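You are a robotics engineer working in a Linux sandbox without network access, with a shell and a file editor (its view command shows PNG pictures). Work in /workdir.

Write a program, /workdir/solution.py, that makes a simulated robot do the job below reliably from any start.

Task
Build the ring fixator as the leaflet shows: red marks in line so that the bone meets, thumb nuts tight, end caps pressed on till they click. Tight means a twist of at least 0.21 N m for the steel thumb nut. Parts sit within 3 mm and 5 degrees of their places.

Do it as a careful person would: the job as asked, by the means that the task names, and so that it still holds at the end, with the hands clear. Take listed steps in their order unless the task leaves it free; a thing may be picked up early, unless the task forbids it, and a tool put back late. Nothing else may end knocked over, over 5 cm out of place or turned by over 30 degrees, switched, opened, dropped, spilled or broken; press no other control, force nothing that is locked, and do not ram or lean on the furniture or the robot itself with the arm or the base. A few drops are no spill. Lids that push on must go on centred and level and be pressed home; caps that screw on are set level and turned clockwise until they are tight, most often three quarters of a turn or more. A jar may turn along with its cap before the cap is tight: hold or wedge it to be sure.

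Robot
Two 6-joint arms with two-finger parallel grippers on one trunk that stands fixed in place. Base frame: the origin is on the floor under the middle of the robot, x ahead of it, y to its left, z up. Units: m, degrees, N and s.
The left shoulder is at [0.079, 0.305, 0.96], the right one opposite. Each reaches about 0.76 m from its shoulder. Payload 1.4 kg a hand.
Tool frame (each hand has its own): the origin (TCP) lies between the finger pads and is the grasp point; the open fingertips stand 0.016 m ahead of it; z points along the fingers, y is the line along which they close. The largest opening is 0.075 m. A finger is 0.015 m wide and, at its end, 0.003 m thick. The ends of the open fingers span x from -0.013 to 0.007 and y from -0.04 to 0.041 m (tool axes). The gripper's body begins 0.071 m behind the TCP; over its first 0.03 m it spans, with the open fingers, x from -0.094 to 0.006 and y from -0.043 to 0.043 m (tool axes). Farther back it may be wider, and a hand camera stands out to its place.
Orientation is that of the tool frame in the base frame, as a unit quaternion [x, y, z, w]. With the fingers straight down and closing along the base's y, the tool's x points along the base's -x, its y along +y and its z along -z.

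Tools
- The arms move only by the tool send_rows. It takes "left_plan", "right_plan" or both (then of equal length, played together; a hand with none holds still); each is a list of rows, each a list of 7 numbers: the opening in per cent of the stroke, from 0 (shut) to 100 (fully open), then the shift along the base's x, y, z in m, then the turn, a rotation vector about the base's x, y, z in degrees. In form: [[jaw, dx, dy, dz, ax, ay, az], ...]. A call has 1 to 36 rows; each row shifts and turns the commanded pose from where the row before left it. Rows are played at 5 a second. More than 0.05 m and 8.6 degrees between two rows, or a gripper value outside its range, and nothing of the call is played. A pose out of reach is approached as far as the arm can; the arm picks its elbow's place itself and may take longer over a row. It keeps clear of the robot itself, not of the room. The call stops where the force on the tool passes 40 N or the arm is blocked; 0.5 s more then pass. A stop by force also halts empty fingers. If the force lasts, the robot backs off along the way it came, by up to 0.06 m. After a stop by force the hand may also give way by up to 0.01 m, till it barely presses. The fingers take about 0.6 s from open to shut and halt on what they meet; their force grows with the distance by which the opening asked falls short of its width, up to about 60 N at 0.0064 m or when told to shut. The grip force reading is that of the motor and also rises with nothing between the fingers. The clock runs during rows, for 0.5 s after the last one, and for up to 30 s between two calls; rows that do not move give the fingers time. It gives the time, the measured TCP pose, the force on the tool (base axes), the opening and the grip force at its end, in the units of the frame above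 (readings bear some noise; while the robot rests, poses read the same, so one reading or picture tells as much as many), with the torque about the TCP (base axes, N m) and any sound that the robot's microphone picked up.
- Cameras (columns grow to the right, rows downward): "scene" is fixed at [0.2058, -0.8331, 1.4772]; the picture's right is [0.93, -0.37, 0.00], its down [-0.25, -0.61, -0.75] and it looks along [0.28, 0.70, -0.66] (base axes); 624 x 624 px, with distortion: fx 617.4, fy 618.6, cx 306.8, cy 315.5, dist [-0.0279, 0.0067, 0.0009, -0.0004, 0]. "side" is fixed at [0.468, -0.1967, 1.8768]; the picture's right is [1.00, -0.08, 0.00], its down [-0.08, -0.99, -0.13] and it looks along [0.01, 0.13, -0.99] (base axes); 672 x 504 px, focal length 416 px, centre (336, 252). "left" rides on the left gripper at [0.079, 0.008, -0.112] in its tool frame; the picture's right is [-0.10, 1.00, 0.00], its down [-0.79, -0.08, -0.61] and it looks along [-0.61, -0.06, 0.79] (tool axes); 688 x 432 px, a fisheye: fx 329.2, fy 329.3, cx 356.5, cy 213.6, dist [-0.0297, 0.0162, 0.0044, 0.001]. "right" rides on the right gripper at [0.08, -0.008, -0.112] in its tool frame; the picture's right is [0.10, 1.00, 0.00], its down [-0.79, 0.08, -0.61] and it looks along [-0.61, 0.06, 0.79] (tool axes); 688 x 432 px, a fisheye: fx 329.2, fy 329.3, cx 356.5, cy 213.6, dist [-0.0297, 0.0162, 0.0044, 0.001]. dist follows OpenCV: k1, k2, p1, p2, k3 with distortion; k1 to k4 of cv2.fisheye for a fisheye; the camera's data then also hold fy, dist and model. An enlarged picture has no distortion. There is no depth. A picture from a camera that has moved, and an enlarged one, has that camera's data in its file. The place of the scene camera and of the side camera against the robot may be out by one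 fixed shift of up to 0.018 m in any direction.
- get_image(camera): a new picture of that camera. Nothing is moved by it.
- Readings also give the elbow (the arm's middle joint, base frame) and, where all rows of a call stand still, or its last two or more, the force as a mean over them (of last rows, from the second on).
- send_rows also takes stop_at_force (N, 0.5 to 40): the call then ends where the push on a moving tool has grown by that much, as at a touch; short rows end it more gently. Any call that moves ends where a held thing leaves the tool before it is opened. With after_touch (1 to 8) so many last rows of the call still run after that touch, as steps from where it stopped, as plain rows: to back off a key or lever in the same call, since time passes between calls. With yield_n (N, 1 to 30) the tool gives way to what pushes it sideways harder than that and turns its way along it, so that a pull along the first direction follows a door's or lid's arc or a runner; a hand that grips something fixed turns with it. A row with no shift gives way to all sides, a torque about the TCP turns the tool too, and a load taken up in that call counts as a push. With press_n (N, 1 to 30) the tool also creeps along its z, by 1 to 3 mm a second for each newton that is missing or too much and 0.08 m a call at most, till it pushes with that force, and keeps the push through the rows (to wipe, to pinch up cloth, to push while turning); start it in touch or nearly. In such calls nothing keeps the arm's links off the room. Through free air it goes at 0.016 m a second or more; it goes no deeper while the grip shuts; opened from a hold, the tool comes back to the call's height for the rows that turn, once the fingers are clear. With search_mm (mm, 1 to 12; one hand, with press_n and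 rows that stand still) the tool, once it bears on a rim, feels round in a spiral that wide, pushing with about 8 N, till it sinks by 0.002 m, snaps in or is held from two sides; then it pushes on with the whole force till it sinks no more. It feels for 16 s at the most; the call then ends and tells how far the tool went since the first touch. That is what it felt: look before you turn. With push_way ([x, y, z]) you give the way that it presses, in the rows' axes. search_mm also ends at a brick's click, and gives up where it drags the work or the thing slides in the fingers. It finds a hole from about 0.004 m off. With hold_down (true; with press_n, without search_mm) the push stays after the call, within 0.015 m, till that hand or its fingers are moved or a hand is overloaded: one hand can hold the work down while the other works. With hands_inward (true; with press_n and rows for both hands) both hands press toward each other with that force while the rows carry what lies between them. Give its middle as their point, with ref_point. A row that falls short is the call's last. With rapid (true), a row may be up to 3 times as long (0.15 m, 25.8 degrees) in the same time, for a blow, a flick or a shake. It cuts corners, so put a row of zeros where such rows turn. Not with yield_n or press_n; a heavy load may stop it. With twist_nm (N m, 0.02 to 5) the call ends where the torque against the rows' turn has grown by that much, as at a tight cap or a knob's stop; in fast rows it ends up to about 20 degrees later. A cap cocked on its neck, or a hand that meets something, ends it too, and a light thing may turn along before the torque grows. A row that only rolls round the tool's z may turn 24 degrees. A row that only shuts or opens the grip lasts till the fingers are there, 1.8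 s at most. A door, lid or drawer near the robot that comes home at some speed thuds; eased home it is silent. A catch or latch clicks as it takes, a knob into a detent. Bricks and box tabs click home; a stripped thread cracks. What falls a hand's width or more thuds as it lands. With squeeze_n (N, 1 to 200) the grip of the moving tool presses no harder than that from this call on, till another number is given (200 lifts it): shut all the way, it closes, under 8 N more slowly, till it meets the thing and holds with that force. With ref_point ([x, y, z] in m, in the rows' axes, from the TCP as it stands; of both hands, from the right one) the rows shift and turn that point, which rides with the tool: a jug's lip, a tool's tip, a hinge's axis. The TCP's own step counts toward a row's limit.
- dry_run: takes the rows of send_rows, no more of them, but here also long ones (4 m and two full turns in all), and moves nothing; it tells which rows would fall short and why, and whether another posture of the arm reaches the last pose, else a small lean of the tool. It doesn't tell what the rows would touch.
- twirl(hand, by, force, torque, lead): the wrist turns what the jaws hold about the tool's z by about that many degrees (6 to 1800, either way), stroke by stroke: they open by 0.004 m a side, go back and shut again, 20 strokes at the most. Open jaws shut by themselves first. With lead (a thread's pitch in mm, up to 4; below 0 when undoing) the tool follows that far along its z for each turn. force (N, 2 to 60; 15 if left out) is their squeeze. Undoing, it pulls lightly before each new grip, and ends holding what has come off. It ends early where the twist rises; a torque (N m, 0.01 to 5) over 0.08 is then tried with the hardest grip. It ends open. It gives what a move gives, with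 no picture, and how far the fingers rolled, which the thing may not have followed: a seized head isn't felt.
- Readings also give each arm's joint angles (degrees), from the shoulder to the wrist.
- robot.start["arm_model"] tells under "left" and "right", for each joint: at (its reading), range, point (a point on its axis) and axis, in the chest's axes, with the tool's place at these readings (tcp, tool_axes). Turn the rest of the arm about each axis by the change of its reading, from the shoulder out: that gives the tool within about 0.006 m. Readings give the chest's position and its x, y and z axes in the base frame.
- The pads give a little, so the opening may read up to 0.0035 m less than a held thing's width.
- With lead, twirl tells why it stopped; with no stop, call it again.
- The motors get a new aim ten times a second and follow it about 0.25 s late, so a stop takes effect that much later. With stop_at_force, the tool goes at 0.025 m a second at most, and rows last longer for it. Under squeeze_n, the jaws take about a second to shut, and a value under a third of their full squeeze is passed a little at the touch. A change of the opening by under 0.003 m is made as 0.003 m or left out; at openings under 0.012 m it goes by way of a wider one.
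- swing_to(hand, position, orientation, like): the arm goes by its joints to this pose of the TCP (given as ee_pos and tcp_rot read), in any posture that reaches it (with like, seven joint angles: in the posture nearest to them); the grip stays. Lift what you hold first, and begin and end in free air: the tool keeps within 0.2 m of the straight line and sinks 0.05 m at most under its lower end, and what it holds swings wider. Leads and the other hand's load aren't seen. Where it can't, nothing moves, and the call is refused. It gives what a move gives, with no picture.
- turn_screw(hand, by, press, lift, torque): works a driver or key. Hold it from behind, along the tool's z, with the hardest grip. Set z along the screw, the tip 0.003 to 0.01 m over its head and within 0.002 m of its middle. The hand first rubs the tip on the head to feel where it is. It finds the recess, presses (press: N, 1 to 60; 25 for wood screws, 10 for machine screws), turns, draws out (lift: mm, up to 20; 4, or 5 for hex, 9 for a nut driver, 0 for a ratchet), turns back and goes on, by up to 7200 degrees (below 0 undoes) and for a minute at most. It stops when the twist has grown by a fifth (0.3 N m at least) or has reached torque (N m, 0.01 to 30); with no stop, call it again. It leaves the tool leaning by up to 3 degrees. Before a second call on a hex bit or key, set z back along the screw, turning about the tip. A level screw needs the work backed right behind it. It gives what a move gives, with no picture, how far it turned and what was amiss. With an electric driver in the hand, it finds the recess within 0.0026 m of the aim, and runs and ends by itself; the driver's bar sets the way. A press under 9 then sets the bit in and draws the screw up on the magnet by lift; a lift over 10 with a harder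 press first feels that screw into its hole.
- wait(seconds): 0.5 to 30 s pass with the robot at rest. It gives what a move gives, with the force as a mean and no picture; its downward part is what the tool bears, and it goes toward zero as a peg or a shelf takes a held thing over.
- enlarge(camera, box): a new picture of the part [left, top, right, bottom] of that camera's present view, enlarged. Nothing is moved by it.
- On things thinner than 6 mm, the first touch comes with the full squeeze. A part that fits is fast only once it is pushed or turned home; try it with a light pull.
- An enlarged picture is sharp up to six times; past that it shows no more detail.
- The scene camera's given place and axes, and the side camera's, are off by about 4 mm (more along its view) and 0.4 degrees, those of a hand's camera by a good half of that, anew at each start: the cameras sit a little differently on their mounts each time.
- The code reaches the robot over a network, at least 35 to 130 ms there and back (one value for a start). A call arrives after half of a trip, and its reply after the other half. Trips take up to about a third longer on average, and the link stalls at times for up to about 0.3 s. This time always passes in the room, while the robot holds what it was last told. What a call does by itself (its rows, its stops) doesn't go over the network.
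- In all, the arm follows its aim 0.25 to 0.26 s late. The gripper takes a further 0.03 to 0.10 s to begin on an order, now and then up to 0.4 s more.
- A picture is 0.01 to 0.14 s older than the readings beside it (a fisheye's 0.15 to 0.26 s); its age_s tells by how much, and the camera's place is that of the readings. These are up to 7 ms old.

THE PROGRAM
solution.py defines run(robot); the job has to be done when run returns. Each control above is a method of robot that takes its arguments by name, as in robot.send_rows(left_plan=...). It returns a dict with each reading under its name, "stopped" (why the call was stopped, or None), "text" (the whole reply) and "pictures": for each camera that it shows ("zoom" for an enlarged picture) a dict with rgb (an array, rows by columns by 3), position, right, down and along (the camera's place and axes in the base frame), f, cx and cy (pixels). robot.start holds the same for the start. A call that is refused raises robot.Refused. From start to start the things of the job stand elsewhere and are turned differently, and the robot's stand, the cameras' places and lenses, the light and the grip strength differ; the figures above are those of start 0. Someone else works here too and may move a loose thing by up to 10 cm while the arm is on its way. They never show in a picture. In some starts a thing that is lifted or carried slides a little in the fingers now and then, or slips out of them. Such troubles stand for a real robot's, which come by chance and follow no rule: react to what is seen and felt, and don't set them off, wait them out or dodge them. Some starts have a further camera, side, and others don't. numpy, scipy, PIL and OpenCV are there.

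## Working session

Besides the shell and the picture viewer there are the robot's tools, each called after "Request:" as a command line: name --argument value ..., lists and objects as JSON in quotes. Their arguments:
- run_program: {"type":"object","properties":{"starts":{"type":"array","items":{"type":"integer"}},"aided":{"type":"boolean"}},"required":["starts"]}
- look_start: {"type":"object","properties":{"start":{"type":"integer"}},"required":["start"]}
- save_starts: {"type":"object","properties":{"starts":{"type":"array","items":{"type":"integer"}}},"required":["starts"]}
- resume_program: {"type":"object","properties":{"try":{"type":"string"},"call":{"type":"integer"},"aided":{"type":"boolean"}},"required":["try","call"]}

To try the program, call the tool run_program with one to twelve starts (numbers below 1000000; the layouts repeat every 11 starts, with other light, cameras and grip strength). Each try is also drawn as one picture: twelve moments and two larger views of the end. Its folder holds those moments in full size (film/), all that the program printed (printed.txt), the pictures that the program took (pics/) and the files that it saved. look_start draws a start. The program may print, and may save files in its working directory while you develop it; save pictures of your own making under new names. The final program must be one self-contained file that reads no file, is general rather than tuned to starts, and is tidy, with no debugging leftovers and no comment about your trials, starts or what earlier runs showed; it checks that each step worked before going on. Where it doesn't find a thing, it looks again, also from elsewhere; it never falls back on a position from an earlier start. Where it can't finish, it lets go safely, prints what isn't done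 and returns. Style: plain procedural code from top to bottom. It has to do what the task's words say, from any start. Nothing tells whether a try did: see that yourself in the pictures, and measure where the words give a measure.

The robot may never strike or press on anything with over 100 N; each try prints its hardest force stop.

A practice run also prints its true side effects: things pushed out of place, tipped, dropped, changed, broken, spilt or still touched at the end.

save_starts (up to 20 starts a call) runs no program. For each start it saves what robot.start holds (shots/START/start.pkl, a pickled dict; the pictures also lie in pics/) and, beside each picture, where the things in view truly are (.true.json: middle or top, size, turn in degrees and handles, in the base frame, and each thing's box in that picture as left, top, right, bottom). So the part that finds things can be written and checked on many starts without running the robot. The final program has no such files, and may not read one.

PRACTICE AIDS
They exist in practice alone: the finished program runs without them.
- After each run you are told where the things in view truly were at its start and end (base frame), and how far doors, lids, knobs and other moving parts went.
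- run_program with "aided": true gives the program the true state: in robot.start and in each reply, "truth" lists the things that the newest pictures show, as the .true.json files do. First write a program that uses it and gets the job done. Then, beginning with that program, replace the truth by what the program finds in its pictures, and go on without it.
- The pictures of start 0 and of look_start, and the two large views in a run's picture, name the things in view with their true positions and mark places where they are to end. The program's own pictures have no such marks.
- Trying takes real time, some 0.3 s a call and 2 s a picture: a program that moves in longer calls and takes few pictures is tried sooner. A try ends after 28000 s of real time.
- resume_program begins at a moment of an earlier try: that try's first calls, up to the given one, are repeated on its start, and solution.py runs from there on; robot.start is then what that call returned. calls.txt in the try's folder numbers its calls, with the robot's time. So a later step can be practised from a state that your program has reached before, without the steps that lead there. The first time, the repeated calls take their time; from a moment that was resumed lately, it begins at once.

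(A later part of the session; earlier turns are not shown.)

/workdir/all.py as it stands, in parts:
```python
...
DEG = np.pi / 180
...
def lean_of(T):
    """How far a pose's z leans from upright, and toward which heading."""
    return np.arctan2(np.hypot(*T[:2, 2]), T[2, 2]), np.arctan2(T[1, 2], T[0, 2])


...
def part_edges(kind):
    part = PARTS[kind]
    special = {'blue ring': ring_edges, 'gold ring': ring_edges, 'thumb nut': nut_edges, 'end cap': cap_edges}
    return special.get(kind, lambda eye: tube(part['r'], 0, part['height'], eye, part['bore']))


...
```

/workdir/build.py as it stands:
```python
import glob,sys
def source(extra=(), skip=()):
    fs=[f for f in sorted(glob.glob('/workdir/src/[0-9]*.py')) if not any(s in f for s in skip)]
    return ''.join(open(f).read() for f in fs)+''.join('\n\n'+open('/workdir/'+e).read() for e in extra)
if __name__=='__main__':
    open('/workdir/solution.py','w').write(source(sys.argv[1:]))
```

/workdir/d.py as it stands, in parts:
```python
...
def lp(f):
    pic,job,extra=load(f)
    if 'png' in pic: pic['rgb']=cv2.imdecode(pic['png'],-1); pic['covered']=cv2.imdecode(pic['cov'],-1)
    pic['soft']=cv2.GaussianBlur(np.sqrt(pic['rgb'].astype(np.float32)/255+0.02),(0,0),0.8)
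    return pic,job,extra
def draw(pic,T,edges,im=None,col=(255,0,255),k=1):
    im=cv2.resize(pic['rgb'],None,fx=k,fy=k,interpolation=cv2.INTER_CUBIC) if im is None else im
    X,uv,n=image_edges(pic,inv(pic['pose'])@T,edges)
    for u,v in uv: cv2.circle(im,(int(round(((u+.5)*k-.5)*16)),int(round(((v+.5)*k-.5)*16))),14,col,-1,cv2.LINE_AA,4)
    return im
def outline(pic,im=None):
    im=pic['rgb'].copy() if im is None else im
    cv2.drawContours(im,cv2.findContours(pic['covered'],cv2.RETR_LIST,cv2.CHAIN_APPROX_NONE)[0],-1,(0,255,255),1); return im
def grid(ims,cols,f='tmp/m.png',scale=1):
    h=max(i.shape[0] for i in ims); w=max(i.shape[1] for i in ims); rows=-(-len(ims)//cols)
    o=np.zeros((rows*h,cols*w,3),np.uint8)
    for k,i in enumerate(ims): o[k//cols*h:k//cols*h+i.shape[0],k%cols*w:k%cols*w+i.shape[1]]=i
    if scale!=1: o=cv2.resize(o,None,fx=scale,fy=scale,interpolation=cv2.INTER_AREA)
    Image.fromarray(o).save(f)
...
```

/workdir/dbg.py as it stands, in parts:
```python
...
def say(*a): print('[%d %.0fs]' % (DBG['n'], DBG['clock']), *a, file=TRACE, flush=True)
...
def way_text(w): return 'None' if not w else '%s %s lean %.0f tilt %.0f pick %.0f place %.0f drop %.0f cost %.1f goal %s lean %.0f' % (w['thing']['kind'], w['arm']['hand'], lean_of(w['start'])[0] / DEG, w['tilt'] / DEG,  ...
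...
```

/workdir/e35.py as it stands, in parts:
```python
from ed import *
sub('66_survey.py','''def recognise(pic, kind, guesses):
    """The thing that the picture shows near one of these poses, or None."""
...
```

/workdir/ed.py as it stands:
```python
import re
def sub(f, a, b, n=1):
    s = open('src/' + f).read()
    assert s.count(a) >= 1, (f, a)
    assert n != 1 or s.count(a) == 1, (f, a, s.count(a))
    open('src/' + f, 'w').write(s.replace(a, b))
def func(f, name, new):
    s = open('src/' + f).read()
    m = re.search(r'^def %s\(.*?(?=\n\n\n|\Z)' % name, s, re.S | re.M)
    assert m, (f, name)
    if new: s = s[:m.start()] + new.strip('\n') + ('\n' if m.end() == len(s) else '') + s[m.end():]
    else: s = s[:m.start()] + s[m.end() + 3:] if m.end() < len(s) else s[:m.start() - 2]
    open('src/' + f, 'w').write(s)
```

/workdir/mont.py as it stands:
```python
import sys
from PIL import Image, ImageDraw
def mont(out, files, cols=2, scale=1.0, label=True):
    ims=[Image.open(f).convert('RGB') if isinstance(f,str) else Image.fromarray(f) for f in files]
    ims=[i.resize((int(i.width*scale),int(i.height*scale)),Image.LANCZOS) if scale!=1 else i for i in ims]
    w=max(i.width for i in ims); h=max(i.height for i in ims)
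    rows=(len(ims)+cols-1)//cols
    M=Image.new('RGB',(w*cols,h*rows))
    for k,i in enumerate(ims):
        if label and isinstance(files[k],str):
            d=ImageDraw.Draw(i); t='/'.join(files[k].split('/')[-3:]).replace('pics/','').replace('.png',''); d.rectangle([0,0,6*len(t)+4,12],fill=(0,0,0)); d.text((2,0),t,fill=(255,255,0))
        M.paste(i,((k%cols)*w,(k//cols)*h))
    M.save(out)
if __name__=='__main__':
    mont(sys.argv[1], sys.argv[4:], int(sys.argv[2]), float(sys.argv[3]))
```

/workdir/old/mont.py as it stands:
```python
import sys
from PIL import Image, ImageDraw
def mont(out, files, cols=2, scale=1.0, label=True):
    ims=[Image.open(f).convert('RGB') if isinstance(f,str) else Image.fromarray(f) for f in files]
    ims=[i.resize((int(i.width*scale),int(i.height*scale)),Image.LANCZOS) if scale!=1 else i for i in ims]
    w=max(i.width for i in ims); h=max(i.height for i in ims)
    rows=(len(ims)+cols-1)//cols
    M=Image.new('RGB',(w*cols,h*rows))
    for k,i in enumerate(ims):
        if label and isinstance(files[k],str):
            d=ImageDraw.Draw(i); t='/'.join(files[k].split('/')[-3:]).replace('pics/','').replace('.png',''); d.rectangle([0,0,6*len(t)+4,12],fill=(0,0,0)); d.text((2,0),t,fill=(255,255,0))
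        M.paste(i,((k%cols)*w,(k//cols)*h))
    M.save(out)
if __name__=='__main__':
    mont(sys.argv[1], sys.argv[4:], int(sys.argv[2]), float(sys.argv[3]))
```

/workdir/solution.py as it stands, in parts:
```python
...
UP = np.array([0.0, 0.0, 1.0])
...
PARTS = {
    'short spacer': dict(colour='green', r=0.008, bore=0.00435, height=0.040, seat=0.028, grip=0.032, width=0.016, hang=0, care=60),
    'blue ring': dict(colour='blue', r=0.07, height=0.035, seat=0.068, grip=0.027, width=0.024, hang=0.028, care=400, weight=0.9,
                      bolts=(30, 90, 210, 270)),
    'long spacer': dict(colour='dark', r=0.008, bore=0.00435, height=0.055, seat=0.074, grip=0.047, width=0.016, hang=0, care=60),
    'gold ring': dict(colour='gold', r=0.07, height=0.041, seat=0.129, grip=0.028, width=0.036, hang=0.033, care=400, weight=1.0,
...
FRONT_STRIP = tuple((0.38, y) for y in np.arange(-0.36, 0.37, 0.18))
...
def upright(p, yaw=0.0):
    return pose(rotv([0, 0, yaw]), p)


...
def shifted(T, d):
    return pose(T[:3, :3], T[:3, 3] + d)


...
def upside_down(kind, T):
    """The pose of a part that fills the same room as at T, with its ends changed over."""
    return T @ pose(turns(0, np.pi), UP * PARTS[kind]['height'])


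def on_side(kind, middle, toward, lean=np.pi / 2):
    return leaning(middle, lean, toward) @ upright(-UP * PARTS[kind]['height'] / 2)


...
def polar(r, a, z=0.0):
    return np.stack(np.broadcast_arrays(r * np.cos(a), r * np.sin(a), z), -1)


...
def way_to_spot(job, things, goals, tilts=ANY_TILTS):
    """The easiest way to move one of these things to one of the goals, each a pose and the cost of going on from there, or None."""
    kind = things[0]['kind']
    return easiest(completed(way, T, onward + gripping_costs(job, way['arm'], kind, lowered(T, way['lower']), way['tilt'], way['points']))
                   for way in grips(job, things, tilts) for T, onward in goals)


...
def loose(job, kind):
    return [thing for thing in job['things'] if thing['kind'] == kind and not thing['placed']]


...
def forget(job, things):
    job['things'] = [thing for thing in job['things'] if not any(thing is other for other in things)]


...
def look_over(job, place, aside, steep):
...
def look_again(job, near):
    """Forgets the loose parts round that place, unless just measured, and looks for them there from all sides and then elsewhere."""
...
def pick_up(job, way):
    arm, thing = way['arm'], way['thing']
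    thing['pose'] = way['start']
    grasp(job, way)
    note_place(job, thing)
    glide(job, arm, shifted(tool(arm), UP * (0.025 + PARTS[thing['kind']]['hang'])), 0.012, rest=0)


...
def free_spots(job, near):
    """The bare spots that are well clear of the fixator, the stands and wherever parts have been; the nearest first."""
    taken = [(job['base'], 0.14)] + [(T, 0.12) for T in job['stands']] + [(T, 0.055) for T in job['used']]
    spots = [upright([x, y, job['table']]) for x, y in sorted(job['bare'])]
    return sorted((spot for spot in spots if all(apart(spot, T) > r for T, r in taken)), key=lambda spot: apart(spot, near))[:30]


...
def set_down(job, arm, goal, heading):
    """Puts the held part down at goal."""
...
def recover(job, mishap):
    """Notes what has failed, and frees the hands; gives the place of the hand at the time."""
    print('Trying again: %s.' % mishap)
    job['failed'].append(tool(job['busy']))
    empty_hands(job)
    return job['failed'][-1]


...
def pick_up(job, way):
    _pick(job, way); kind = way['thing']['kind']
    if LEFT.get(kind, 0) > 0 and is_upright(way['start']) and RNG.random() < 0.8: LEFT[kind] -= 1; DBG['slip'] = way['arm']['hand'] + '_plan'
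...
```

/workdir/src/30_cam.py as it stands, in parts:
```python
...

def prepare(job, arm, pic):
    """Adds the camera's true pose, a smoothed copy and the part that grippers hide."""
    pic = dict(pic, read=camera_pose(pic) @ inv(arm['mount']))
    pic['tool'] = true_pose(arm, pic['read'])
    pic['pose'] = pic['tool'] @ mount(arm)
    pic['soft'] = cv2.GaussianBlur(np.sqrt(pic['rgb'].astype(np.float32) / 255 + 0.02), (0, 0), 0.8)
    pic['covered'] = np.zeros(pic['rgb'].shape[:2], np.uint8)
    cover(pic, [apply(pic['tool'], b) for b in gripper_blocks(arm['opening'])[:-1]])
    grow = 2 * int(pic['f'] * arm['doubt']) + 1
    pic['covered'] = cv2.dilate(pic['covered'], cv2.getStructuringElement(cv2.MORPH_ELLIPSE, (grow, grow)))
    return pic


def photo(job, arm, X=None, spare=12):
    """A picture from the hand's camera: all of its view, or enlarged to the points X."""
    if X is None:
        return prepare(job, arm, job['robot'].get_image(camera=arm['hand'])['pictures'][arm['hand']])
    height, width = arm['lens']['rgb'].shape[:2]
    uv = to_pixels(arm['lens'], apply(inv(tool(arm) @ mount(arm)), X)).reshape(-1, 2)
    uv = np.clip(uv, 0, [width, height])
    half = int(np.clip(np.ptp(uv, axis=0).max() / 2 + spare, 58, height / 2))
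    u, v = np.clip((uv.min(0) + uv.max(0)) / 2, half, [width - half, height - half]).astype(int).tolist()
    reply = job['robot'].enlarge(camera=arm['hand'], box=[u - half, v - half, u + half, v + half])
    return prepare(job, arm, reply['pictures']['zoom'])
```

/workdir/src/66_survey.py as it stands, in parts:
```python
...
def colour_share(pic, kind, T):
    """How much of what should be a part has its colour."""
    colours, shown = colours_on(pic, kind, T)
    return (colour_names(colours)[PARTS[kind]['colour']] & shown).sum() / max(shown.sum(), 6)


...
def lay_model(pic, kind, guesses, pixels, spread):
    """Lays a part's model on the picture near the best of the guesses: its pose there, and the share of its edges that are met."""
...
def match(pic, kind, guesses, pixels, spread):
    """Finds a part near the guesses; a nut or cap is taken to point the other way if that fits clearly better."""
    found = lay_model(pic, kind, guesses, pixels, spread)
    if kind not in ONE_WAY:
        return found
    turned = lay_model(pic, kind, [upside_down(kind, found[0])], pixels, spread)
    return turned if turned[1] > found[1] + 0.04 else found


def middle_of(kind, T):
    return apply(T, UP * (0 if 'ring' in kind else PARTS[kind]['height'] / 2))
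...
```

```bash
cd /workdir && cat > e23.py <<'E'
RNG = np.random.default_rng()
def topple(job, kind, down):
    thing = loose(job, kind)[int(RNG.integers(len(loose(job, kind))))]; part = PARTS[kind]
    for _ in range(4):
        spots = free_spots(job, thing['pose'])
        goals = [(on_side(kind, spots[int(RNG.integers(min(len(spots), 12)))][:3, 3] + UP * part['r'], RNG.random() * 6.28), RNG.random() * 20) for _ in range(12)] if spots else []
        way = way_to_spot(job, [thing], goals)
        if way: break
        look_over(job, np.r_[FRONT_STRIP[int(RNG.integers(5))], job['table'] + 0.02], 0, 62)
    if not way: say('cannot topple', kind); return
    say('TOPPLE', way_text(way)); pick_up(job, way); set_down(job, way['arm'], way['goal'], way['place'])
    if down:
        way = way_to_spot(job, [thing], [(upside_down(kind, T), 0) for T in free_spots(job, thing['pose'])[:8]])
        if way: say('TOPPLE', way_text(way)); pick_up(job, way); set_down(job, way['arm'], way['goal'], way['place'])
    near = shifted(upright(thing['pose'][:3, 3]), polar(0.04, RNG.random() * 6.28))
    forget(job, [thing]); job['failed'].append(shifted(near, [0.05, 0, 0])); look_again(job, near)
_install = install
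def install(job, kind, rod):
    if rod == 0 and kind in ('collar', 'thumb nut'):
        try: topple(job, kind, kind == 'thumb nut' and RNG.random() < 0.4)
        except Mishap as e: recover(job, e); look_again(job, job['site'])
    _install(job, kind, rod)
_print = print
def print(*a, **k):
    if k or not str(a[0]).startswith('Trying again'): _print(*a, **k)
E
python3 build.py dbg.py e23.py && python3 -c "
import ast;ast.parse(open('solution.py').read())"; mkdir -p old/src_v7 && cp src/*.py old/src_v7/
```

```text
(no output)
```

Request:
run_program --starts '[105,106,107,108,109,110,111,112]'

```text
start 105: the program ran to its end; ended at 1656 s after 1022 calls; force stops 0; side effects: none; picture: runs/039_start105/film.png
truly, at the start (base frame, m): fixator base middle [0.483, 0.25, 0.826], turned -90.0 degrees; blue fixator ring middle [0.504, 0.447, 0.788], turned -9.0 degrees; gold fixator ring middle [0.525, 0.068, 0.786], turned -176.0 degrees; long spacer middle [0.512, 0.584, 0.775], turned -81.0 degrees; short spacer middle [0.503, 0.638, 0.768], turned -81.0 degrees; steel collar middle [0.414, -0.101, 0.752], turned -122.0 degrees; long spacer middle [0.566, 0.593, 0.775], turned -81.0 degrees; short spacer middle [0.557, 0.647, 0.768], turned -81.0 degrees; steel collar middle [0.461, -0.13, 0.752], turned -122.0 degrees; long spacer middle [0.621, 0.602, 0.775], turned -81.0 degrees; short spacer middle [0.612, 0.656, 0.768], turned -81.0 degrees; steel collar middle [0.508, -0.159, 0.752], turned -122.0 degrees; steel thumb nut middle [0.388, -0.143, 0.755], turned -122.0 degrees; end cap middle [0.361, -0.185, 0.756], turned -122.0 degrees; steel thumb nut middle [0.435, -0.172, 0.755], turned -122.0 degrees; end cap middle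 [0.408, -0.215, 0.756], turned -122.0 degrees
truly, at the end (base frame, m): fixator base middle [0.483, 0.25, 0.826], turned -90.0 degrees; blue fixator ring middle [0.483, 0.25, 0.816], turned -90.0 degrees; gold fixator ring middle [0.484, 0.25, 0.875], turned -90.0 degrees; long spacer middle [0.543, 0.25, 0.841], turned -75.0 degrees; short spacer middle [0.543, 0.25, 0.788], turned -112.0 degrees; steel collar middle [0.542, 0.25, 0.879], turned -50.0 degrees; long spacer middle [0.453, 0.302, 0.841], turned -143.0 degrees; short spacer middle [0.454, 0.302, 0.788], turned -71.0 degrees; steel collar middle [0.454, 0.302, 0.879], turned -34.0 degrees; long spacer middle [0.453, 0.198, 0.841], turned -172.0 degrees; short spacer middle [0.453, 0.197, 0.788], turned -158.0 degrees; steel collar middle [0.453, 0.198, 0.879], turned -111.0 degrees; steel thumb nut middle [0.543, 0.25, 0.891], turned -87.0 degrees; end cap middle [0.543, 0.25, 0.911], turned -77.0 degrees; steel thumb nut middle [0.453, 0.302, 0.891], turned -146.0 degrees; end cap middle [0.453, 0.302, 0.911], turned -115.0 degrees
The fixator is built.
calls 1022 clock 1656.3

start 106: the program ran to its end; ended at 1887 s after 1147 calls; force stops 0; side effects: none; picture: runs/039_start106/film.png
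truly, at the start (base frame, m): fixator base middle [0.483, -0.05, 0.826], turned -90.0 degrees; blue fixator ring middle [0.531, 0.146, 0.788], turned -6.0 degrees; gold fixator ring middle [0.464, -0.254, 0.786], turned -178.0 degrees; long spacer middle [0.471, 0.331, 0.775], turned -98.0 degrees; short spacer middle [0.478, 0.386, 0.768], turned -98.0 degrees; steel collar middle [0.501, -0.403, 0.752], turned -81.0 degrees; long spacer middle [0.525, 0.324, 0.775], turned -98.0 degrees; short spacer middle [0.533, 0.378, 0.768], turned -98.0 degrees; steel collar middle [0.555, -0.394, 0.752], turned -81.0 degrees; long spacer middle [0.58, 0.316, 0.775], turned -98.0 degrees; short spacer middle [0.587, 0.371, 0.768], turned -98.0 degrees; steel collar middle [0.61, -0.386, 0.752], turned -81.0 degrees; steel thumb nut middle [0.509, -0.452, 0.755], turned -81.0 degrees; end cap middle [0.517, -0.502, 0.756], turned -81.0 degrees; steel thumb nut middle [0.563, -0.444, 0.755], turned -81.0 degrees; end cap middle [0.571, -0.493, 0.756], turned -81.0 degrees
truly, at the end (base frame, m): fixator base middle [0.483, -0.05, 0.826], turned -90.0 degrees; blue fixator ring middle [0.483, -0.05, 0.816], turned -90.0 degrees; gold fixator ring middle [0.483, -0.05, 0.875], turned -91.0 degrees; long spacer middle [0.454, 0.002, 0.841], turned -92.0 degrees; short spacer middle [0.543, -0.051, 0.788], turned -93.0 degrees; steel collar middle [0.453, 0.002, 0.879], turned 38.0 degrees; long spacer middle [0.453, -0.102, 0.841], turned -81.0 degrees; short spacer middle [0.453, 0.002, 0.788], turned -107.0 degrees; steel collar middle [0.452, -0.102, 0.879], turned 51.0 degrees; long spacer middle [0.543, -0.051, 0.841], turned -69.0 degrees; short spacer middle [0.452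, -0.102, 0.788], turned -95.0 degrees; steel collar middle [0.543, -0.05, 0.879], turned 11.0 degrees; steel thumb nut middle [0.453, 0.002, 0.891], turned 10.0 degrees; end cap middle [0.453, 0.002, 0.911], turned 51.0 degrees; steel thumb nut middle [0.543, -0.05, 0.891], turned -11.0 degrees; end cap middle [0.543, -0.05, 0.911], turned 10.0 degrees
The fixator is built.
calls 1147 clock 1886.5

start 107: the program ran to its end; ended at 1972 s after 1169 calls; force stops 0; side effects: none; picture: runs/039_start107/film.png
truly, at the start (base frame, m): fixator base middle [0.533, 0.1, 0.826], turned -90.0 degrees; blue fixator ring middle [0.548, 0.3, 0.788], turned -35.0 degrees; gold fixator ring middle [0.593, -0.094, 0.786], turned -165.0 degrees; long spacer middle [0.507, 0.459, 0.775], turned -94.0 degrees; short spacer middle [0.511, 0.513, 0.768], turned -94.0 degrees; steel collar middle [0.463, -0.239, 0.752], turned -111.0 degrees; long spacer middle [0.562, 0.454, 0.775], turned -94.0 degrees; short spacer middle [0.566, 0.509, 0.768], turned -94.0 degrees; steel collar middle [0.514, -0.259, 0.752], turned -111.0 degrees; long spacer middle [0.617, 0.45, 0.775], turned -94.0 degrees; short spacer middle [0.621, 0.505, 0.768], turned -94.0 degrees; steel collar middle [0.566, -0.279, 0.752], turned -111.0 degrees; steel thumb nut middle [0.445, -0.286, 0.755], turned -111.0 degrees; end cap middle [0.427, -0.333, 0.756], turned -111.0 degrees; steel thumb nut middle [0.496, -0.306, 0.755], turned -111.0 degrees; end cap middle [0.478, -0.352, 0.756], turned -111.0 degrees
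truly, at the end (base frame, m): fixator base middle [0.533, 0.1, 0.826], turned -90.0 degrees; blue fixator ring middle [0.533, 0.1, 0.816], turned -90.0 degrees; gold fixator ring middle [0.533, 0.099, 0.875], turned -90.0 degrees; long spacer middle [0.503, 0.152, 0.841], turned -97.0 degrees; short spacer middle [0.503, 0.152, 0.788], turned -88.0 degrees; steel collar middle [0.592, 0.1, 0.879], turned -125.0 degrees; long spacer middle [0.593, 0.099, 0.841], turned -72.0 degrees; short spacer middle [0.503, 0.047, 0.788], turned -106.0 degrees; steel collar middle [0.502, 0.048, 0.879], turned -9.0 degrees; long spacer middle [0.503, 0.047, 0.841], turned -130.0 degrees; short spacer middle [0.593, 0.1, 0.788], turned -118.0 degrees; steel collar middle [0.502, 0.151, 0.879], turned -11.0 degrees; steel thumb nut middle [0.503, 0.152, 0.891], turned -62.0 degrees; end cap middle [0.503, 0.152, 0.911], turned -31.0 degrees; steel thumb nut middle [0.593, 0.1, 0.891], turned 72.0 degrees; end cap middle [0.503, 0.048, 0.911], turned 8.0 degrees
The fixator is built.
calls 1169 clock 1971.7

start 108: the program ran to its end; ended at 1905 s after 1182 calls; force stops 0; side effects: none; picture: runs/039_start108/film.png
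truly, at the start (base frame, m): fixator base middle [0.533, 0.0, 0.826], turned -90.0 degrees; blue fixator ring middle [0.548, 0.2, 0.788], turned -35.0 degrees; gold fixator ring middle [0.529, -0.235, 0.786], turned -165.0 degrees; long spacer middle [0.46, 0.368, 0.775], turned -93.0 degrees; short spacer middle [0.463, 0.423, 0.768], turned -93.0 degrees; steel collar middle [0.498, -0.377, 0.752], turned -83.0 degrees; long spacer middle [0.514, 0.365, 0.775], turned -93.0 degrees; short spacer middle [0.517, 0.42, 0.768], turned -93.0 degrees; steel collar middle [0.552, -0.371, 0.752], turned -83.0 degrees; long spacer middle [0.569, 0.362, 0.775], turned -93.0 degrees; short spacer middle [0.572, 0.417, 0.768], turned -93.0 degrees; steel collar middle [0.607, -0.364, 0.752], turned -83.0 degrees; steel thumb nut middle [0.503, -0.427, 0.755], turned -83.0 degrees; end cap middle [0.509, -0.477, 0.756], turned -83.0 degrees; steel thumb nut middle [0.558, -0.42, 0.755], turned -83.0 degrees; end cap middle [0.564, -0.47, 0.756], turned -83.0 degrees
truly, at the end (base frame, m): fixator base middle [0.533, 0.0, 0.826], turned -90.0 degrees; blue fixator ring middle [0.533, 0.0, 0.816], turned -90.0 degrees; gold fixator ring middle [0.532, 0.0, 0.875], turned -90.0 degrees; long spacer middle [0.503, -0.052, 0.841], turned -73.0 degrees; short spacer middle [0.502, 0.052, 0.788], turned -73.0 degrees; steel collar middle [0.502, -0.052, 0.879], turned 24.0 degrees; long spacer middle [0.503, 0.051, 0.841], turned -66.0 degrees; short spacer middle [0.502, -0.052, 0.788], turned -84.0 degrees; steel collar middle [0.592, -0.001, 0.879], turned 24.0 degrees; long spacer middle [0.593, -0.001, 0.841], turned -57.0 degrees; short spacer middle [0.593, 0.0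, 0.788], turned -61.0 degrees; steel collar middle [0.503, 0.052, 0.879], turned 14.0 degrees; steel thumb nut middle [0.593, 0.0, 0.891], turned 10.0 degrees; end cap middle [0.593, 0.0, 0.911], turned 42.0 degrees; steel thumb nut middle [0.503, 0.052, 0.891], turned 4.0 degrees; end cap middle [0.503, 0.052, 0.911], turned 33.0 degrees
The fixator is built.
calls 1182 clock 1905.0

start 109: the program ran to its end; ended at 1789 s after 1063 calls; force stops 0; side effects: none; picture: runs/039_start109/film.png
truly, at the start (base frame, m): fixator base middle [0.533, 0.2, 0.826], turned -90.0 degrees; blue fixator ring middle [0.446, 0.397, 0.788], turned -70.0 degrees; gold fixator ring middle [0.522, 0.011, 0.786], turned -169.0 degrees; long spacer middle [0.424, 0.578, 0.775], turned -85.0 degrees; short spacer middle [0.419, 0.633, 0.768], turned -85.0 degrees; steel collar middle [0.46, -0.152, 0.752], turned -83.0 degrees; long spacer middle [0.479, 0.583, 0.775], turned -85.0 degrees; short spacer middle [0.474, 0.638, 0.768], turned -85.0 degrees; steel collar middle [0.515, -0.145, 0.752], turned -83.0 degrees; long spacer middle [0.533, 0.588, 0.775], turned -85.0 degrees; short spacer middle [0.529, 0.642, 0.768], turned -85.0 degrees; steel collar middle [0.569, -0.138, 0.752], turned -83.0 degrees; steel thumb nut middle [0.466, -0.201, 0.755], turned -83.0 degrees; end cap middle [0.472, -0.251, 0.756], turned -83.0 degrees; steel thumb nut middle [0.521, -0.194, 0.755], turned -83.0 degrees; end cap middle [0.527, -0.244, 0.756], turned -83.0 degrees
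truly, at the end (base frame, m): fixator base middle [0.533, 0.2, 0.826], turned -90.0 degrees; blue fixator ring middle [0.533, 0.2, 0.816], turned -90.0 degrees; gold fixator ring middle [0.533, 0.2, 0.875], turned -90.0 degrees; long spacer middle [0.503, 0.148, 0.841], turned 176.0 degrees; short spacer middle [0.503, 0.147, 0.788], turned -166.0 degrees; steel collar middle [0.593, 0.199, 0.879], turned -47.0 degrees; long spacer middle [0.592, 0.199, 0.841], turned -126.0 degrees; short spacer middle [0.592, 0.199, 0.788], turned -126.0 degrees; steel collar middle [0.503, 0.251, 0.879], turned -3.0 degrees; long spacer middle [0.503, 0.251, 0.841], turned -111.0 degrees; short spacer middle [0.503, 0.252, 0.788], turned -143.0 degrees; steel collar middle [0.502, 0.148, 0.879], turned -17.0 degrees; steel thumb nut middle [0.593, 0.199, 0.891], turned -120.0 degrees; end cap middle [0.593, 0.199, 0.911], turned -87.0 degrees; steel thumb nut middle [0.503, 0.252, 0.891], turned -134.0 degrees; end cap middle [0.503, 0.252, 0.911], turned 88.0 degrees
The fixator is built.
calls 1063 clock 1788.5

start 110: the program ran to its end; ended at 1667 s after 1038 calls; force stops 0; side effects: none; picture: runs/039_start110/film.png
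truly, at the start (base frame, m): fixator base middle [0.533, -0.1, 0.826], turned -90.0 degrees; blue fixator ring middle [0.548, 0.1, 0.788], turned -35.0 degrees; gold fixator ring middle [0.484, -0.293, 0.786], turned -177.0 degrees; long spacer middle [0.448, 0.313, 0.775], turned -118.0 degrees; short spacer middle [0.473, 0.361, 0.768], turned -118.0 degrees; steel collar middle [0.488, -0.435, 0.752], turned -102.0 degrees; long spacer middle [0.496, 0.287, 0.775], turned -118.0 degrees; short spacer middle [0.522, 0.335, 0.768], turned -118.0 degrees; steel collar middle [0.542, -0.446, 0.752], turned -102.0 degrees; long spacer middle [0.545, 0.261, 0.775], turned -118.0 degrees; short spacer middle [0.57, 0.31, 0.768], turned -118.0 degrees; steel collar middle [0.596, -0.457, 0.752], turned -102.0 degrees; steel thumb nut middle [0.478, -0.484, 0.755], turned -102.0 degrees; end cap middle [0.468, -0.533, 0.756], turned -102.0 degrees; steel thumb nut middle [0.532, -0.495, 0.755], turned -102.0 degrees; end cap middle [0.522, -0.544, 0.756], turned -102.0 degrees
truly, at the end (base frame, m): fixator base middle [0.533, -0.1, 0.826], turned -90.0 degrees; blue fixator ring middle [0.533, -0.1, 0.816], turned -91.0 degrees; gold fixator ring middle [0.533, -0.1, 0.875], turned -90.0 degrees; long spacer middle [0.502, -0.153, 0.841], turned 148.0 degrees; short spacer middle [0.502, -0.152, 0.788], turned -122.0 degrees; steel collar middle [0.592, -0.1, 0.879], turned -4.0 degrees; long spacer middle [0.592, -0.1, 0.841], turned -108.0 degrees; short spacer middle [0.593, -0.101, 0.788], turned -89.0 degrees; steel collar middle [0.502, -0.152, 0.879], turned -37.0 degrees; long spacer middle [0.503, -0.048, 0.841], turned -92.0 degrees; short spacer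 middle [0.502, -0.048, 0.788], turned -73.0 degrees; steel collar middle [0.503, -0.048, 0.879], turned -9.0 degrees; steel thumb nut middle [0.503, -0.152, 0.891], turned -59.0 degrees; end cap middle [0.593, -0.1, 0.911], turned 18.0 degrees; steel thumb nut middle [0.593, -0.1, 0.891], turned -27.0 degrees; end cap middle [0.503, -0.048, 0.911], turned -16.0 degrees
The fixator is built.
calls 1038 clock 1666.8

start 111: the program ran to its end; ended at 1560 s after 915 calls; force stops 0; side effects: none; picture: runs/039_start111/film.png
truly, at the start (base frame, m): fixator base middle [0.433, 0.2, 0.826], turned -90.0 degrees; blue fixator ring middle [0.449, 0.4, 0.788], turned -35.0 degrees; gold fixator ring middle [0.555, -0.011, 0.786], turned -161.0 degrees; long spacer middle [0.472, 0.578, 0.775], turned -94.0 degrees; short spacer middle [0.476, 0.632, 0.768], turned -94.0 degrees; steel collar middle [0.281, -0.145, 0.752], turned -89.0 degrees; long spacer middle [0.527, 0.574, 0.775], turned -94.0 degrees; short spacer middle [0.531, 0.628, 0.768], turned -94.0 degrees; steel collar middle [0.336, -0.144, 0.752], turned -89.0 degrees; long spacer middle [0.582, 0.57, 0.775], turned -94.0 degrees; short spacer middle [0.586, 0.624, 0.768], turned -94.0 degrees; steel collar middle [0.391, -0.143, 0.752], turned -89.0 degrees; steel thumb nut middle [0.282, -0.195, 0.755], turned -89.0 degrees; end cap middle [0.283, -0.245, 0.756], turned -89.0 degrees; steel thumb nut middle [0.337, -0.194, 0.755], turned -89.0 degrees; end cap middle [0.337, -0.244, 0.756], turned -89.0 degrees
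truly, at the end (base frame, m): fixator base middle [0.433, 0.2, 0.826], turned -90.0 degrees; blue fixator ring middle [0.433, 0.199, 0.816], turned -90.0 degrees; gold fixator ring middle [0.433, 0.2, 0.875], turned -90.0 degrees; long spacer middle [0.403, 0.252, 0.841], turned -172.0 degrees; short spacer middle [0.493, 0.2, 0.788], turned -129.0 degrees; steel collar middle [0.402, 0.148, 0.879], turned -76.0 degrees; long spacer middle [0.492, 0.2, 0.841], turned -115.0 degrees; short spacer middle [0.403, 0.252, 0.788], turned -156.0 degrees; steel collar middle [0.403, 0.252, 0.879], turned -71.0 degrees; long spacer middle [0.403, 0.147, 0.841], turned -177.0 degrees; short spacer middle [0.403, 0.148, 0.788], turned 152.0 degrees; steel collar middle [0.493, 0.199, 0.879], turned -20.0 degrees; steel thumb nut middle [0.403, 0.148, 0.891], turned -106.0 degrees; end cap middle [0.403, 0.252, 0.911], turned -74.0 degrees; steel thumb nut middle [0.403, 0.252, 0.891], turned -96.0 degrees; end cap middle [0.493, 0.2, 0.911], turned -73.0 degrees
The fixator is built.
calls 915 clock 1560.4

start 112: the program ran to its end; ended at 1967 s after 1250 calls; force stops 0; side effects: none; picture: runs/039_start112/film.png
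truly, at the start (base frame, m): fixator base middle [0.578, -0.054, 0.826], turned -90.0 degrees; blue fixator ring middle [0.62, 0.159, 0.788], turned -11.0 degrees; gold fixator ring middle [0.487, -0.275, 0.786], turned -178.0 degrees; long spacer middle [0.495, 0.304, 0.775], turned -56.0 degrees; short spacer middle [0.464, 0.35, 0.768], turned -56.0 degrees; steel collar middle [0.509, -0.398, 0.752], turned -95.0 degrees; long spacer middle [0.541, 0.335, 0.775], turned -56.0 degrees; short spacer middle [0.51, 0.38, 0.768], turned -56.0 degrees; steel collar middle [0.564, -0.402, 0.752], turned -95.0 degrees; long spacer middle [0.586, 0.366, 0.775], turned -56.0 degrees; short spacer middle [0.556, 0.411, 0.768], turned -56.0 degrees; steel collar middle [0.619, -0.407, 0.752], turned -95.0 degrees; steel thumb nut middle [0.505, -0.448, 0.755], turned -95.0 degrees; end cap middle [0.501, -0.498, 0.756], turned -95.0 degrees; steel thumb nut middle [0.56, -0.452, 0.755], turned -95.0 degrees; end cap middle [0.556, -0.502, 0.756], turned -95.0 degrees
truly, at the end (base frame, m): fixator base middle [0.578, -0.054, 0.826], turned -90.0 degrees; blue fixator ring middle [0.578, -0.054, 0.816], turned -89.0 degrees; gold fixator ring middle [0.577, -0.053, 0.875], turned -90.0 degrees; long spacer middle [0.637, -0.053, 0.841], turned -61.0 degrees; short spacer middle [0.547, -0.106, 0.788], turned -154.0 degrees; steel collar middle [0.637, -0.053, 0.879], turned -47.0 degrees; long spacer middle [0.547, -0.002, 0.841], turned -28.0 degrees; short spacer middle [0.637, -0.053, 0.788], turned -77.0 degrees; steel collar middle [0.547, -0.001, 0.879], turned 19.0 degrees; long spacer middle [0.548, -0.106, 0.841], turned -43.0 degrees; short spacer middle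 [0.547, -0.001, 0.788], turned -25.0 degrees; steel collar middle [0.548, -0.105, 0.879], turned -21.0 degrees; steel thumb nut middle [0.638, -0.054, 0.891], turned -68.0 degrees; end cap middle [0.638, -0.054, 0.911], turned -20.0 degrees; steel thumb nut middle [0.548, -0.106, 0.891], turned -65.0 degrees; end cap middle [0.548, -0.106, 0.911], turned -28.0 degrees
The fixator is built.
calls 1250 clock 1966.7
```

```bash
cd /workdir; for r in runs/039_start*; do echo == $r; grep -E "TOPPLE|cannot topple|!!|>> way_to_(clear|stand) [a-z]|STOPPED|crack" $r/trace.txt | cut -c1-150; done
```

```text
== runs/039_start105
[324 482s] cannot topple collar
[435 656s] cannot topple thumb nut
== runs/039_start106
[359 553s] cannot topple collar
[416 646s] !! Unseen in locate: the collar is not where it was
[417 647s] !! Mishap in grasp: the fingers did not close on the collar
[462 740s] cannot topple thumb nut
== runs/039_start107
[366 565s] cannot topple collar
[485 756s] cannot topple thumb nut
[485 756s] >> way_to_stand thumb nut right lean 0 tilt 35 pick -72 place 72 drop 0 cost -4.3 goal [ 0.4   -0.16   0.737] lean 0
[736 1190s] !! Unseen in check_hold: the thumb nut does not show in the fingers
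== runs/039_start108
[343 527s] cannot topple collar
[438 678s] cannot topple thumb nut
[440 685s] !! Mishap in grasp: the thumb nut has been shifted
[876 1395s] >> way_to_clear thumb nut right lean 179 tilt -135 pick -15 place -90 drop 0 cost -3.3 goal [ 0.4   -0.287  0.756] lean 100
[878 1406s] !! Mishap in grasp: the thumb nut has been shifted
== runs/039_start109
[328 508s] cannot topple collar
[428 662s] cannot topple thumb nut
[975 1637s] >> way_to_stand end cap right lean 0 tilt 35 pick -63 place 57 drop 0 cost -4.8 goal [ 0.44 -0.08  0.74] lean 0
== runs/039_start110
[370 573s] cannot topple collar
[456 695s] cannot topple thumb nut
== runs/039_start111
[307 476s] cannot topple collar
[407 631s] cannot topple thumb nut
== runs/039_start112
[374 576s] cannot topple collar
[468 721s] cannot topple thumb nut
[471 731s] !! Unseen in locate: the thumb nut is not where it was
```

```bash
cd /workdir && sed -n '/^\[438 /,/^\[452 /p' runs/039_start108/trace.txt | cut -c1-200 | head -24; sed -n '/^\[876 /,/^\[89[0-9] /p' runs/039_start108/trace.txt | cut -c1-200 | head -24; echo; sed -n '/^\[41[0-9] /p' runs/039_start106/trace.txt | cut -c1-200 | head; echo; grep -E "^\[7(2[5-9]|3|4)[0-9]* " runs/039_start107/trace.txt | cut -c1-160 | head -20
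cat > t88.py <<'E'
from d import *
ims=[]
for f,k in (('108/p_0440_locate','thumb nut'),('108/p_0878_locate','thumb nut'),('106/p_0416_locate','collar'),('107/p_0736_hold','thumb nut')):
    pic,job,ex=lp('runs/039_start%s.pkl'%f); T=ex['T']
    ims.append(cv2.resize(outline(pic,draw(pic,T,part_edges(k))),(400,400),interpolation=cv2.INTER_AREA)); print(f,ex['share'],T[:3,3],np.array(lean_of(T))/DEG)
grid(ims,4)
E
python3 t88.py
```

```text
[438 678s] spot [ 0.38   -0.18    0.7592] []
[438 678s] cannot topple thumb nut
[438 678s] checkpoint thumb_nut0
[438 678s] pick thumb nut right [ 0.6174 -0.42    0.7472] tilt/pick/place/drop/cost [ 40. -63.  30.   0.  -1.]
[440 685s]  locate 0.61 [-1.7 29.5 21.2] colour 1.00
[440 685s] !! Mishap in grasp: the thumb nut has been shifted
[440 685s] >> recover
[440 685s] >> empty_hands
[440 685s] >> look_again
[442 689s] spot [ 0.6174 -0.42    0.7592] [('end cap', 0.99), ('end cap', 0.95), ('end cap', 0.94), ('thumb nut', 0.91), ('thumb nut', 0.86), ('thumb nut', 0.83)]
[444 693s] spot [ 0.6174 -0.42    0.7592] [('end cap', 0.95), ('end cap', 0.95), ('end cap', 0.95), ('thumb nut', 0.87), ('thumb nut', 0.86), ('thumb nut', 0.83)]
[444 693s] surveyed True [('thumb nut', [0.616, -0.391, 0.768]), ('thumb nut', [0.508, -0.434, 0.747]), ('end cap', [0.513, -0.484, 0.747]), ('end cap', [0.623, -0.472, 0.747]), ('end cap', [0.568, -0
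[444 693s] pick thumb nut right [ 0.5085 -0.4336  0.7472] tilt/pick/place/drop/cost [ 40. -87.  30.   0.  -1.]
[446 699s]  locate 0.98 [-2.8 -0.7  2.2] colour 1.00
[450 706s]  locate 0.95 [0.4 1.6 0. ] colour 1.00
[453 711s]  picked F [ 0.  -0.3 -1.2] Tq [ 0.02 -0.04  0.04] op 26.7
[455 716s]  hold 0.92 [ 1.1 -0.2 -0.5] mm [-0.9 -0.1  0.1] deg op 26.7
[458 720s]  hold 0.91 [ 0.  -0.2 -0. ] mm [-0.   0.   0.1] deg op 26.7
[459 720s]  frame 0.78 [ 0.3  0.  -0.1]
[459 720s]  lined up [0.7 0.1 2.8] mm [ 0.3 -0.   0.3] deg
[460 722s]  hole True rubs 0 [ -2.5  -0.7 -10.2]
[461 724s]  slid [ -1.6  -0.6 -23.3] of 23.0 F [ 0.3 -0.5  3.4] Tq [ 0.01  0.07 -0.04] op 26.7
[466 729s]  frame 0.79 [-0.2 -0.  -0.1]
[467 729s]  height 0.89 6.2 colour 1.00
[876 1395s]  height 0.9 -0.2 colour 1.00
[876 1395s] checkpoint thumb_nut2
[876 1395s] >> way_to_stand None
[876 1395s] >> way_to_clear thumb nut right lean 179 tilt -135 pick -15 place -90 drop 0 cost -3.3 goal [ 0.4   -0.287  0.756] lean 100
[876 1395s] pick thumb nut right [ 0.6157 -0.3905  0.7684] tilt/pick/place/drop/cost [-135.  -15.  -90.    0.   -3.]
[878 1406s]  locate 0.99 [  0.3  -0.7 -19.3] colour 1.00
[878 1406s] !! Mishap in grasp: the thumb nut has been shifted
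[878 1406s] >> recover
[878 1406s] >> empty_hands
[878 1406s] >> look_again
[880 1409s] spot [ 0.6157 -0.3905  0.7592] [('end cap', 0.98), ('end cap', 0.94), ('end cap', 0.94), ('thumb nut', 0.88)]
[882 1414s] spot [ 0.6157 -0.3905  0.7592] [('end cap', 0.96), ('end cap', 0.96), ('end cap', 0.94), ('thumb nut', 0.81)]
[882 1414s] surveyed True [('thumb nut', [0.616, -0.391, 0.749]), ('end cap', [0.513, -0.484, 0.747]), ('end cap', [0.569, -0.479, 0.747]), ('end cap', [0.624, -0.472, 0.747])]
[882 1414s] pick thumb nut right [ 0.616  -0.3912  0.749 ] tilt/pick/place/drop/cost [35. 12. -6.  0. -2.]
[884 1421s]  locate 0.99 [-0.4 -0.2 -0. ] colour 1.00
[889 1430s]  locate 0.96 [-0.1  1.6 -0.2] colour 1.00
[893 1436s]  picked F [-0.1 -0.1 -1.2] Tq [ 0.    0.   -0.02] op 26.7

[410 634s]  height 0.96 0.1 colour 1.00
[410 634s] checkpoint collar2
[410 634s] pick collar right [ 0.5496 -0.4038  0.7491] tilt/pick/place/drop/cost [ 35. -75.  48.   1.  -2.]
[412 640s]  locate 0.96 [-0.6  2.2  1.3] colour 1.00
[416 646s] !! Unseen in locate: the collar is not where it was
[416 646s]  locate 0.32 [0. 0. 0.] colour 0.83
[417 647s] !! Mishap in grasp: the fingers did not close on the collar
[417 647s] >> recover
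[417 647s] >> empty_hands

[74 118s]  hold 0.9 [0.6 0.1 1.3] mm [ 0.6 -0.7  0. ] deg op 14.4
[726 1171s]  locate 0.96 [-0.7  0.2  1. ] colour 1.00
[731 1180s]  locate 0.93 [ 0.3  1.6 -0.1] colour 1.00
[734 1185s]  picked F [ 0.8  0.1 -0.4] Tq [-0.02  0.05 -0.01] op 25.9
[736 1190s] !! Unseen in check_hold: the thumb nut does not show in the fingers
[736 1190s]  hold 0.47 [0. 0. 0.] mm [0. 0. 0.] deg op 25.9
[736 1190s] >> recover
[736 1190s] >> empty_hands
[736 1190s] >> put_aside
[736 1190s] >> set_down
[738 1197s]  hold 0.92 [-0.2  1.4 -0.9] mm [-0.2  0.1  0.5] deg op 25.9
[740 1201s]  unsettled [ 1.3 -0.3  2. ] [ 0.05  0.06 -0.15 -0.57  0.07  0.05]
[743 1205s]  slid [ 1.9 -0.1  0.6] of 4.0 F [-2.   0.6  4. ] Tq [-0.02  0.03 -0.02] op 25.9
[748 1215s]  frame 0.74 [-0.2 -0.6 -0.1]
[749 1215s]  height 0.15 None colour 0.92
108/p_0440_locate 0.6111111111111112 [ 0.6157 -0.3905  0.7684] [179.4    -90.7274]
108/p_0878_locate 0.990909090909091 [ 0.616  -0.3912  0.749 ] [  0.7335 100.1548]
106/p_0416_locate 0.3176470588235294 [ 0.5436 -0.3963  0.7585] [  0.082  109.1591]
107/p_0736_hold 0.475 [0.5052 0.1416 0.9208] [ 4.0847 52.9069]
```

View /workdir/tmp/m.png

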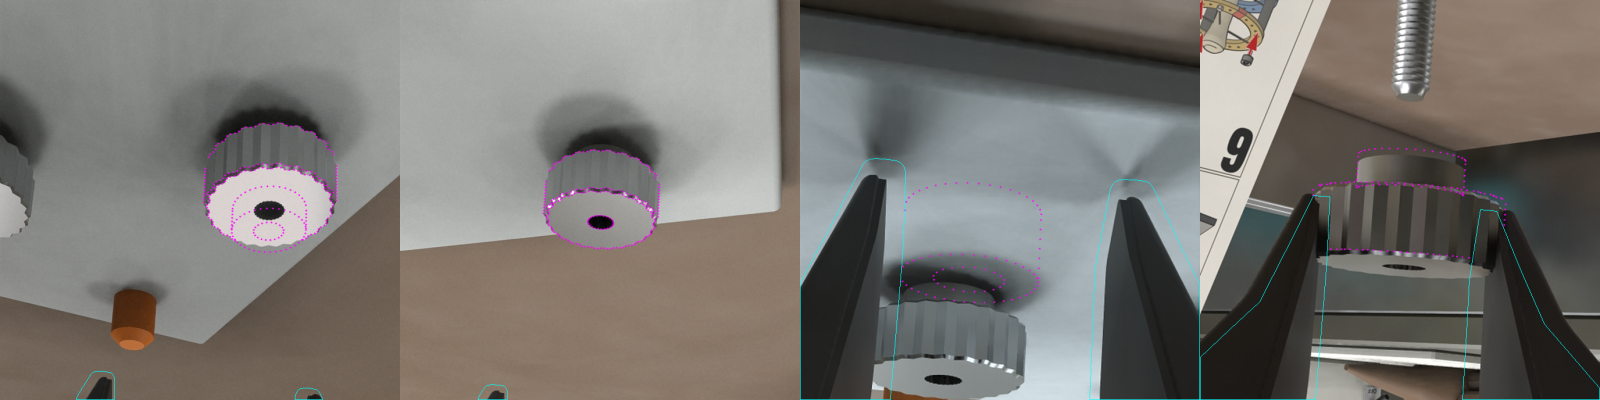

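```bash
cd /workdir && python3 - <<'E'
from ed import *
sub('66_survey.py','''    turned = lay_model(pic, kind, [upside_down(kind, found[0])], pixels, spread)
    return turned if turned[1] > found[1] + 0.04 else found
''','''    turned = lay_model(pic, kind, [upside_down(kind, found[0])], pixels, spread)
    if turned[1] > found[1] + 0.04:
        found = max(found, lay_model(pic, kind, [upside_down(kind, turned[0])], pixels, spread), key=lambda fitted: fitted[1])
    return turned if turned[1] > found[1] + 0.04 else found
''')
sub('30_cam.py','def prepare(job, arm, pic):','def prepare(arm, pic):')
sub('30_cam.py',"prepare(job, arm, job['robot'].get_image","prepare(arm, job['robot'].get_image")
sub('30_cam.py',"prepare(job, arm, reply['pictures']['zoom'])","prepare(arm, reply['pictures']['zoom'])")
E
grep -n "prior\|border" src/*.py | cut -c1-170; grep -n "fit(\[" src/*.py | cut -c1-120; grep -n "prepare(" src/*.py | cut -c1-120
cat > t89.py <<'E'
from d import *
pic,job,ex=lp('runs/039_start108/p_0440_locate.pkl'); T=upright([0.6174,-0.42,0.7472])
T,s=match(pic,'thumb nut',[T],pic['f']*0.018/np.linalg.norm(T[:3,3]-pic['pose'][:3,3]),0.005); print(T[:3,3],lean_of(T)[0]/DEG,s)
for f in ('0616','0620','0636','0680'):
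    pic,job,ex=lp('runs/037_start98/p_%s_locate.pkl'%f); T,s=match(pic,'thumb nut',[ex['T']],60,0.005); print(f,round(lean_of(T)[0]/DEG),round(s,2),colour_share(pic,'thumb nut',T))
E
python3 t89.py
```

```text
src/30_cam.py:33:def sample(image, uv, border=cv2.BORDER_REPLICATE):
src/30_cam.py:35:    values = [cv2.remap(image, flat[i:i + 30000], None, cv2.INTER_LINEAR, borderMode=border) for i in range(0, len(flat), 30000)]
src/60_vis.py:29:def fit(pics, T, edges, spread, halves=(12, 8, 5, 3, 2, 2), prior=None):
src/60_vis.py:30:    """Refines the model's pose T, which is known to within spread of prior; also gives the share of its edges that were met."""
src/60_vis.py:31:    prior, stiff = T if prior is None else prior, np.asarray(spread, float) ** -2
src/60_vis.py:46:            x = np.linalg.solve(J.T @ (J * w[:, None]) + np.diag(stiff), J.T @ (w * off) + stiff * untwist(inv(T) @ prior))
src/65_find.py:75:        best = max(best, fit([pic], found, base_edges, [0.01] * 3 + [0.05] * 3, halves), key=lambda fo
src/66_survey.py:94:    fits = [fit([pic], T, edges, spread, halves)]
src/66_survey.py:97:        fits.append(fit([pic], max(turned, key=lambda T: agreement(pic, T, edges)), edges, spread, (
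src/70_handle.py:154:    T, share = max((fit([pic], T, frame, spread, (8, 5, 3, 2)) for T in starts), key=lambda found: 
src/70_handle.py:155:    T, _ = fit([pic], T, rods_edges(job), [0.0005] * 3 + [0.002] * 3, (3, 2, 2))
src/70_handle.py:253:    T, share = fit([pic], start, edges, [0.0004, 0.0004, 0.002, 0.005, 0.005, free_turn(kind, 0.03)
src/30_cam.py:61:def prepare(arm, pic):
src/30_cam.py:77:        return prepare(arm, job['robot'].get_image(camera=arm['hand'])['pictures'][arm['hand']])
src/30_cam.py:84:    return prepare(arm, reply['pictures']['zoom'])
[ 0.6157 -0.3908  0.7485] 0.0 0.9818181818181818
0616 180 0.86 1.0
0620 180 0.82 1.0
0636 90 0.87 0.75
0680 90 0.78 0.7916666666666666
```

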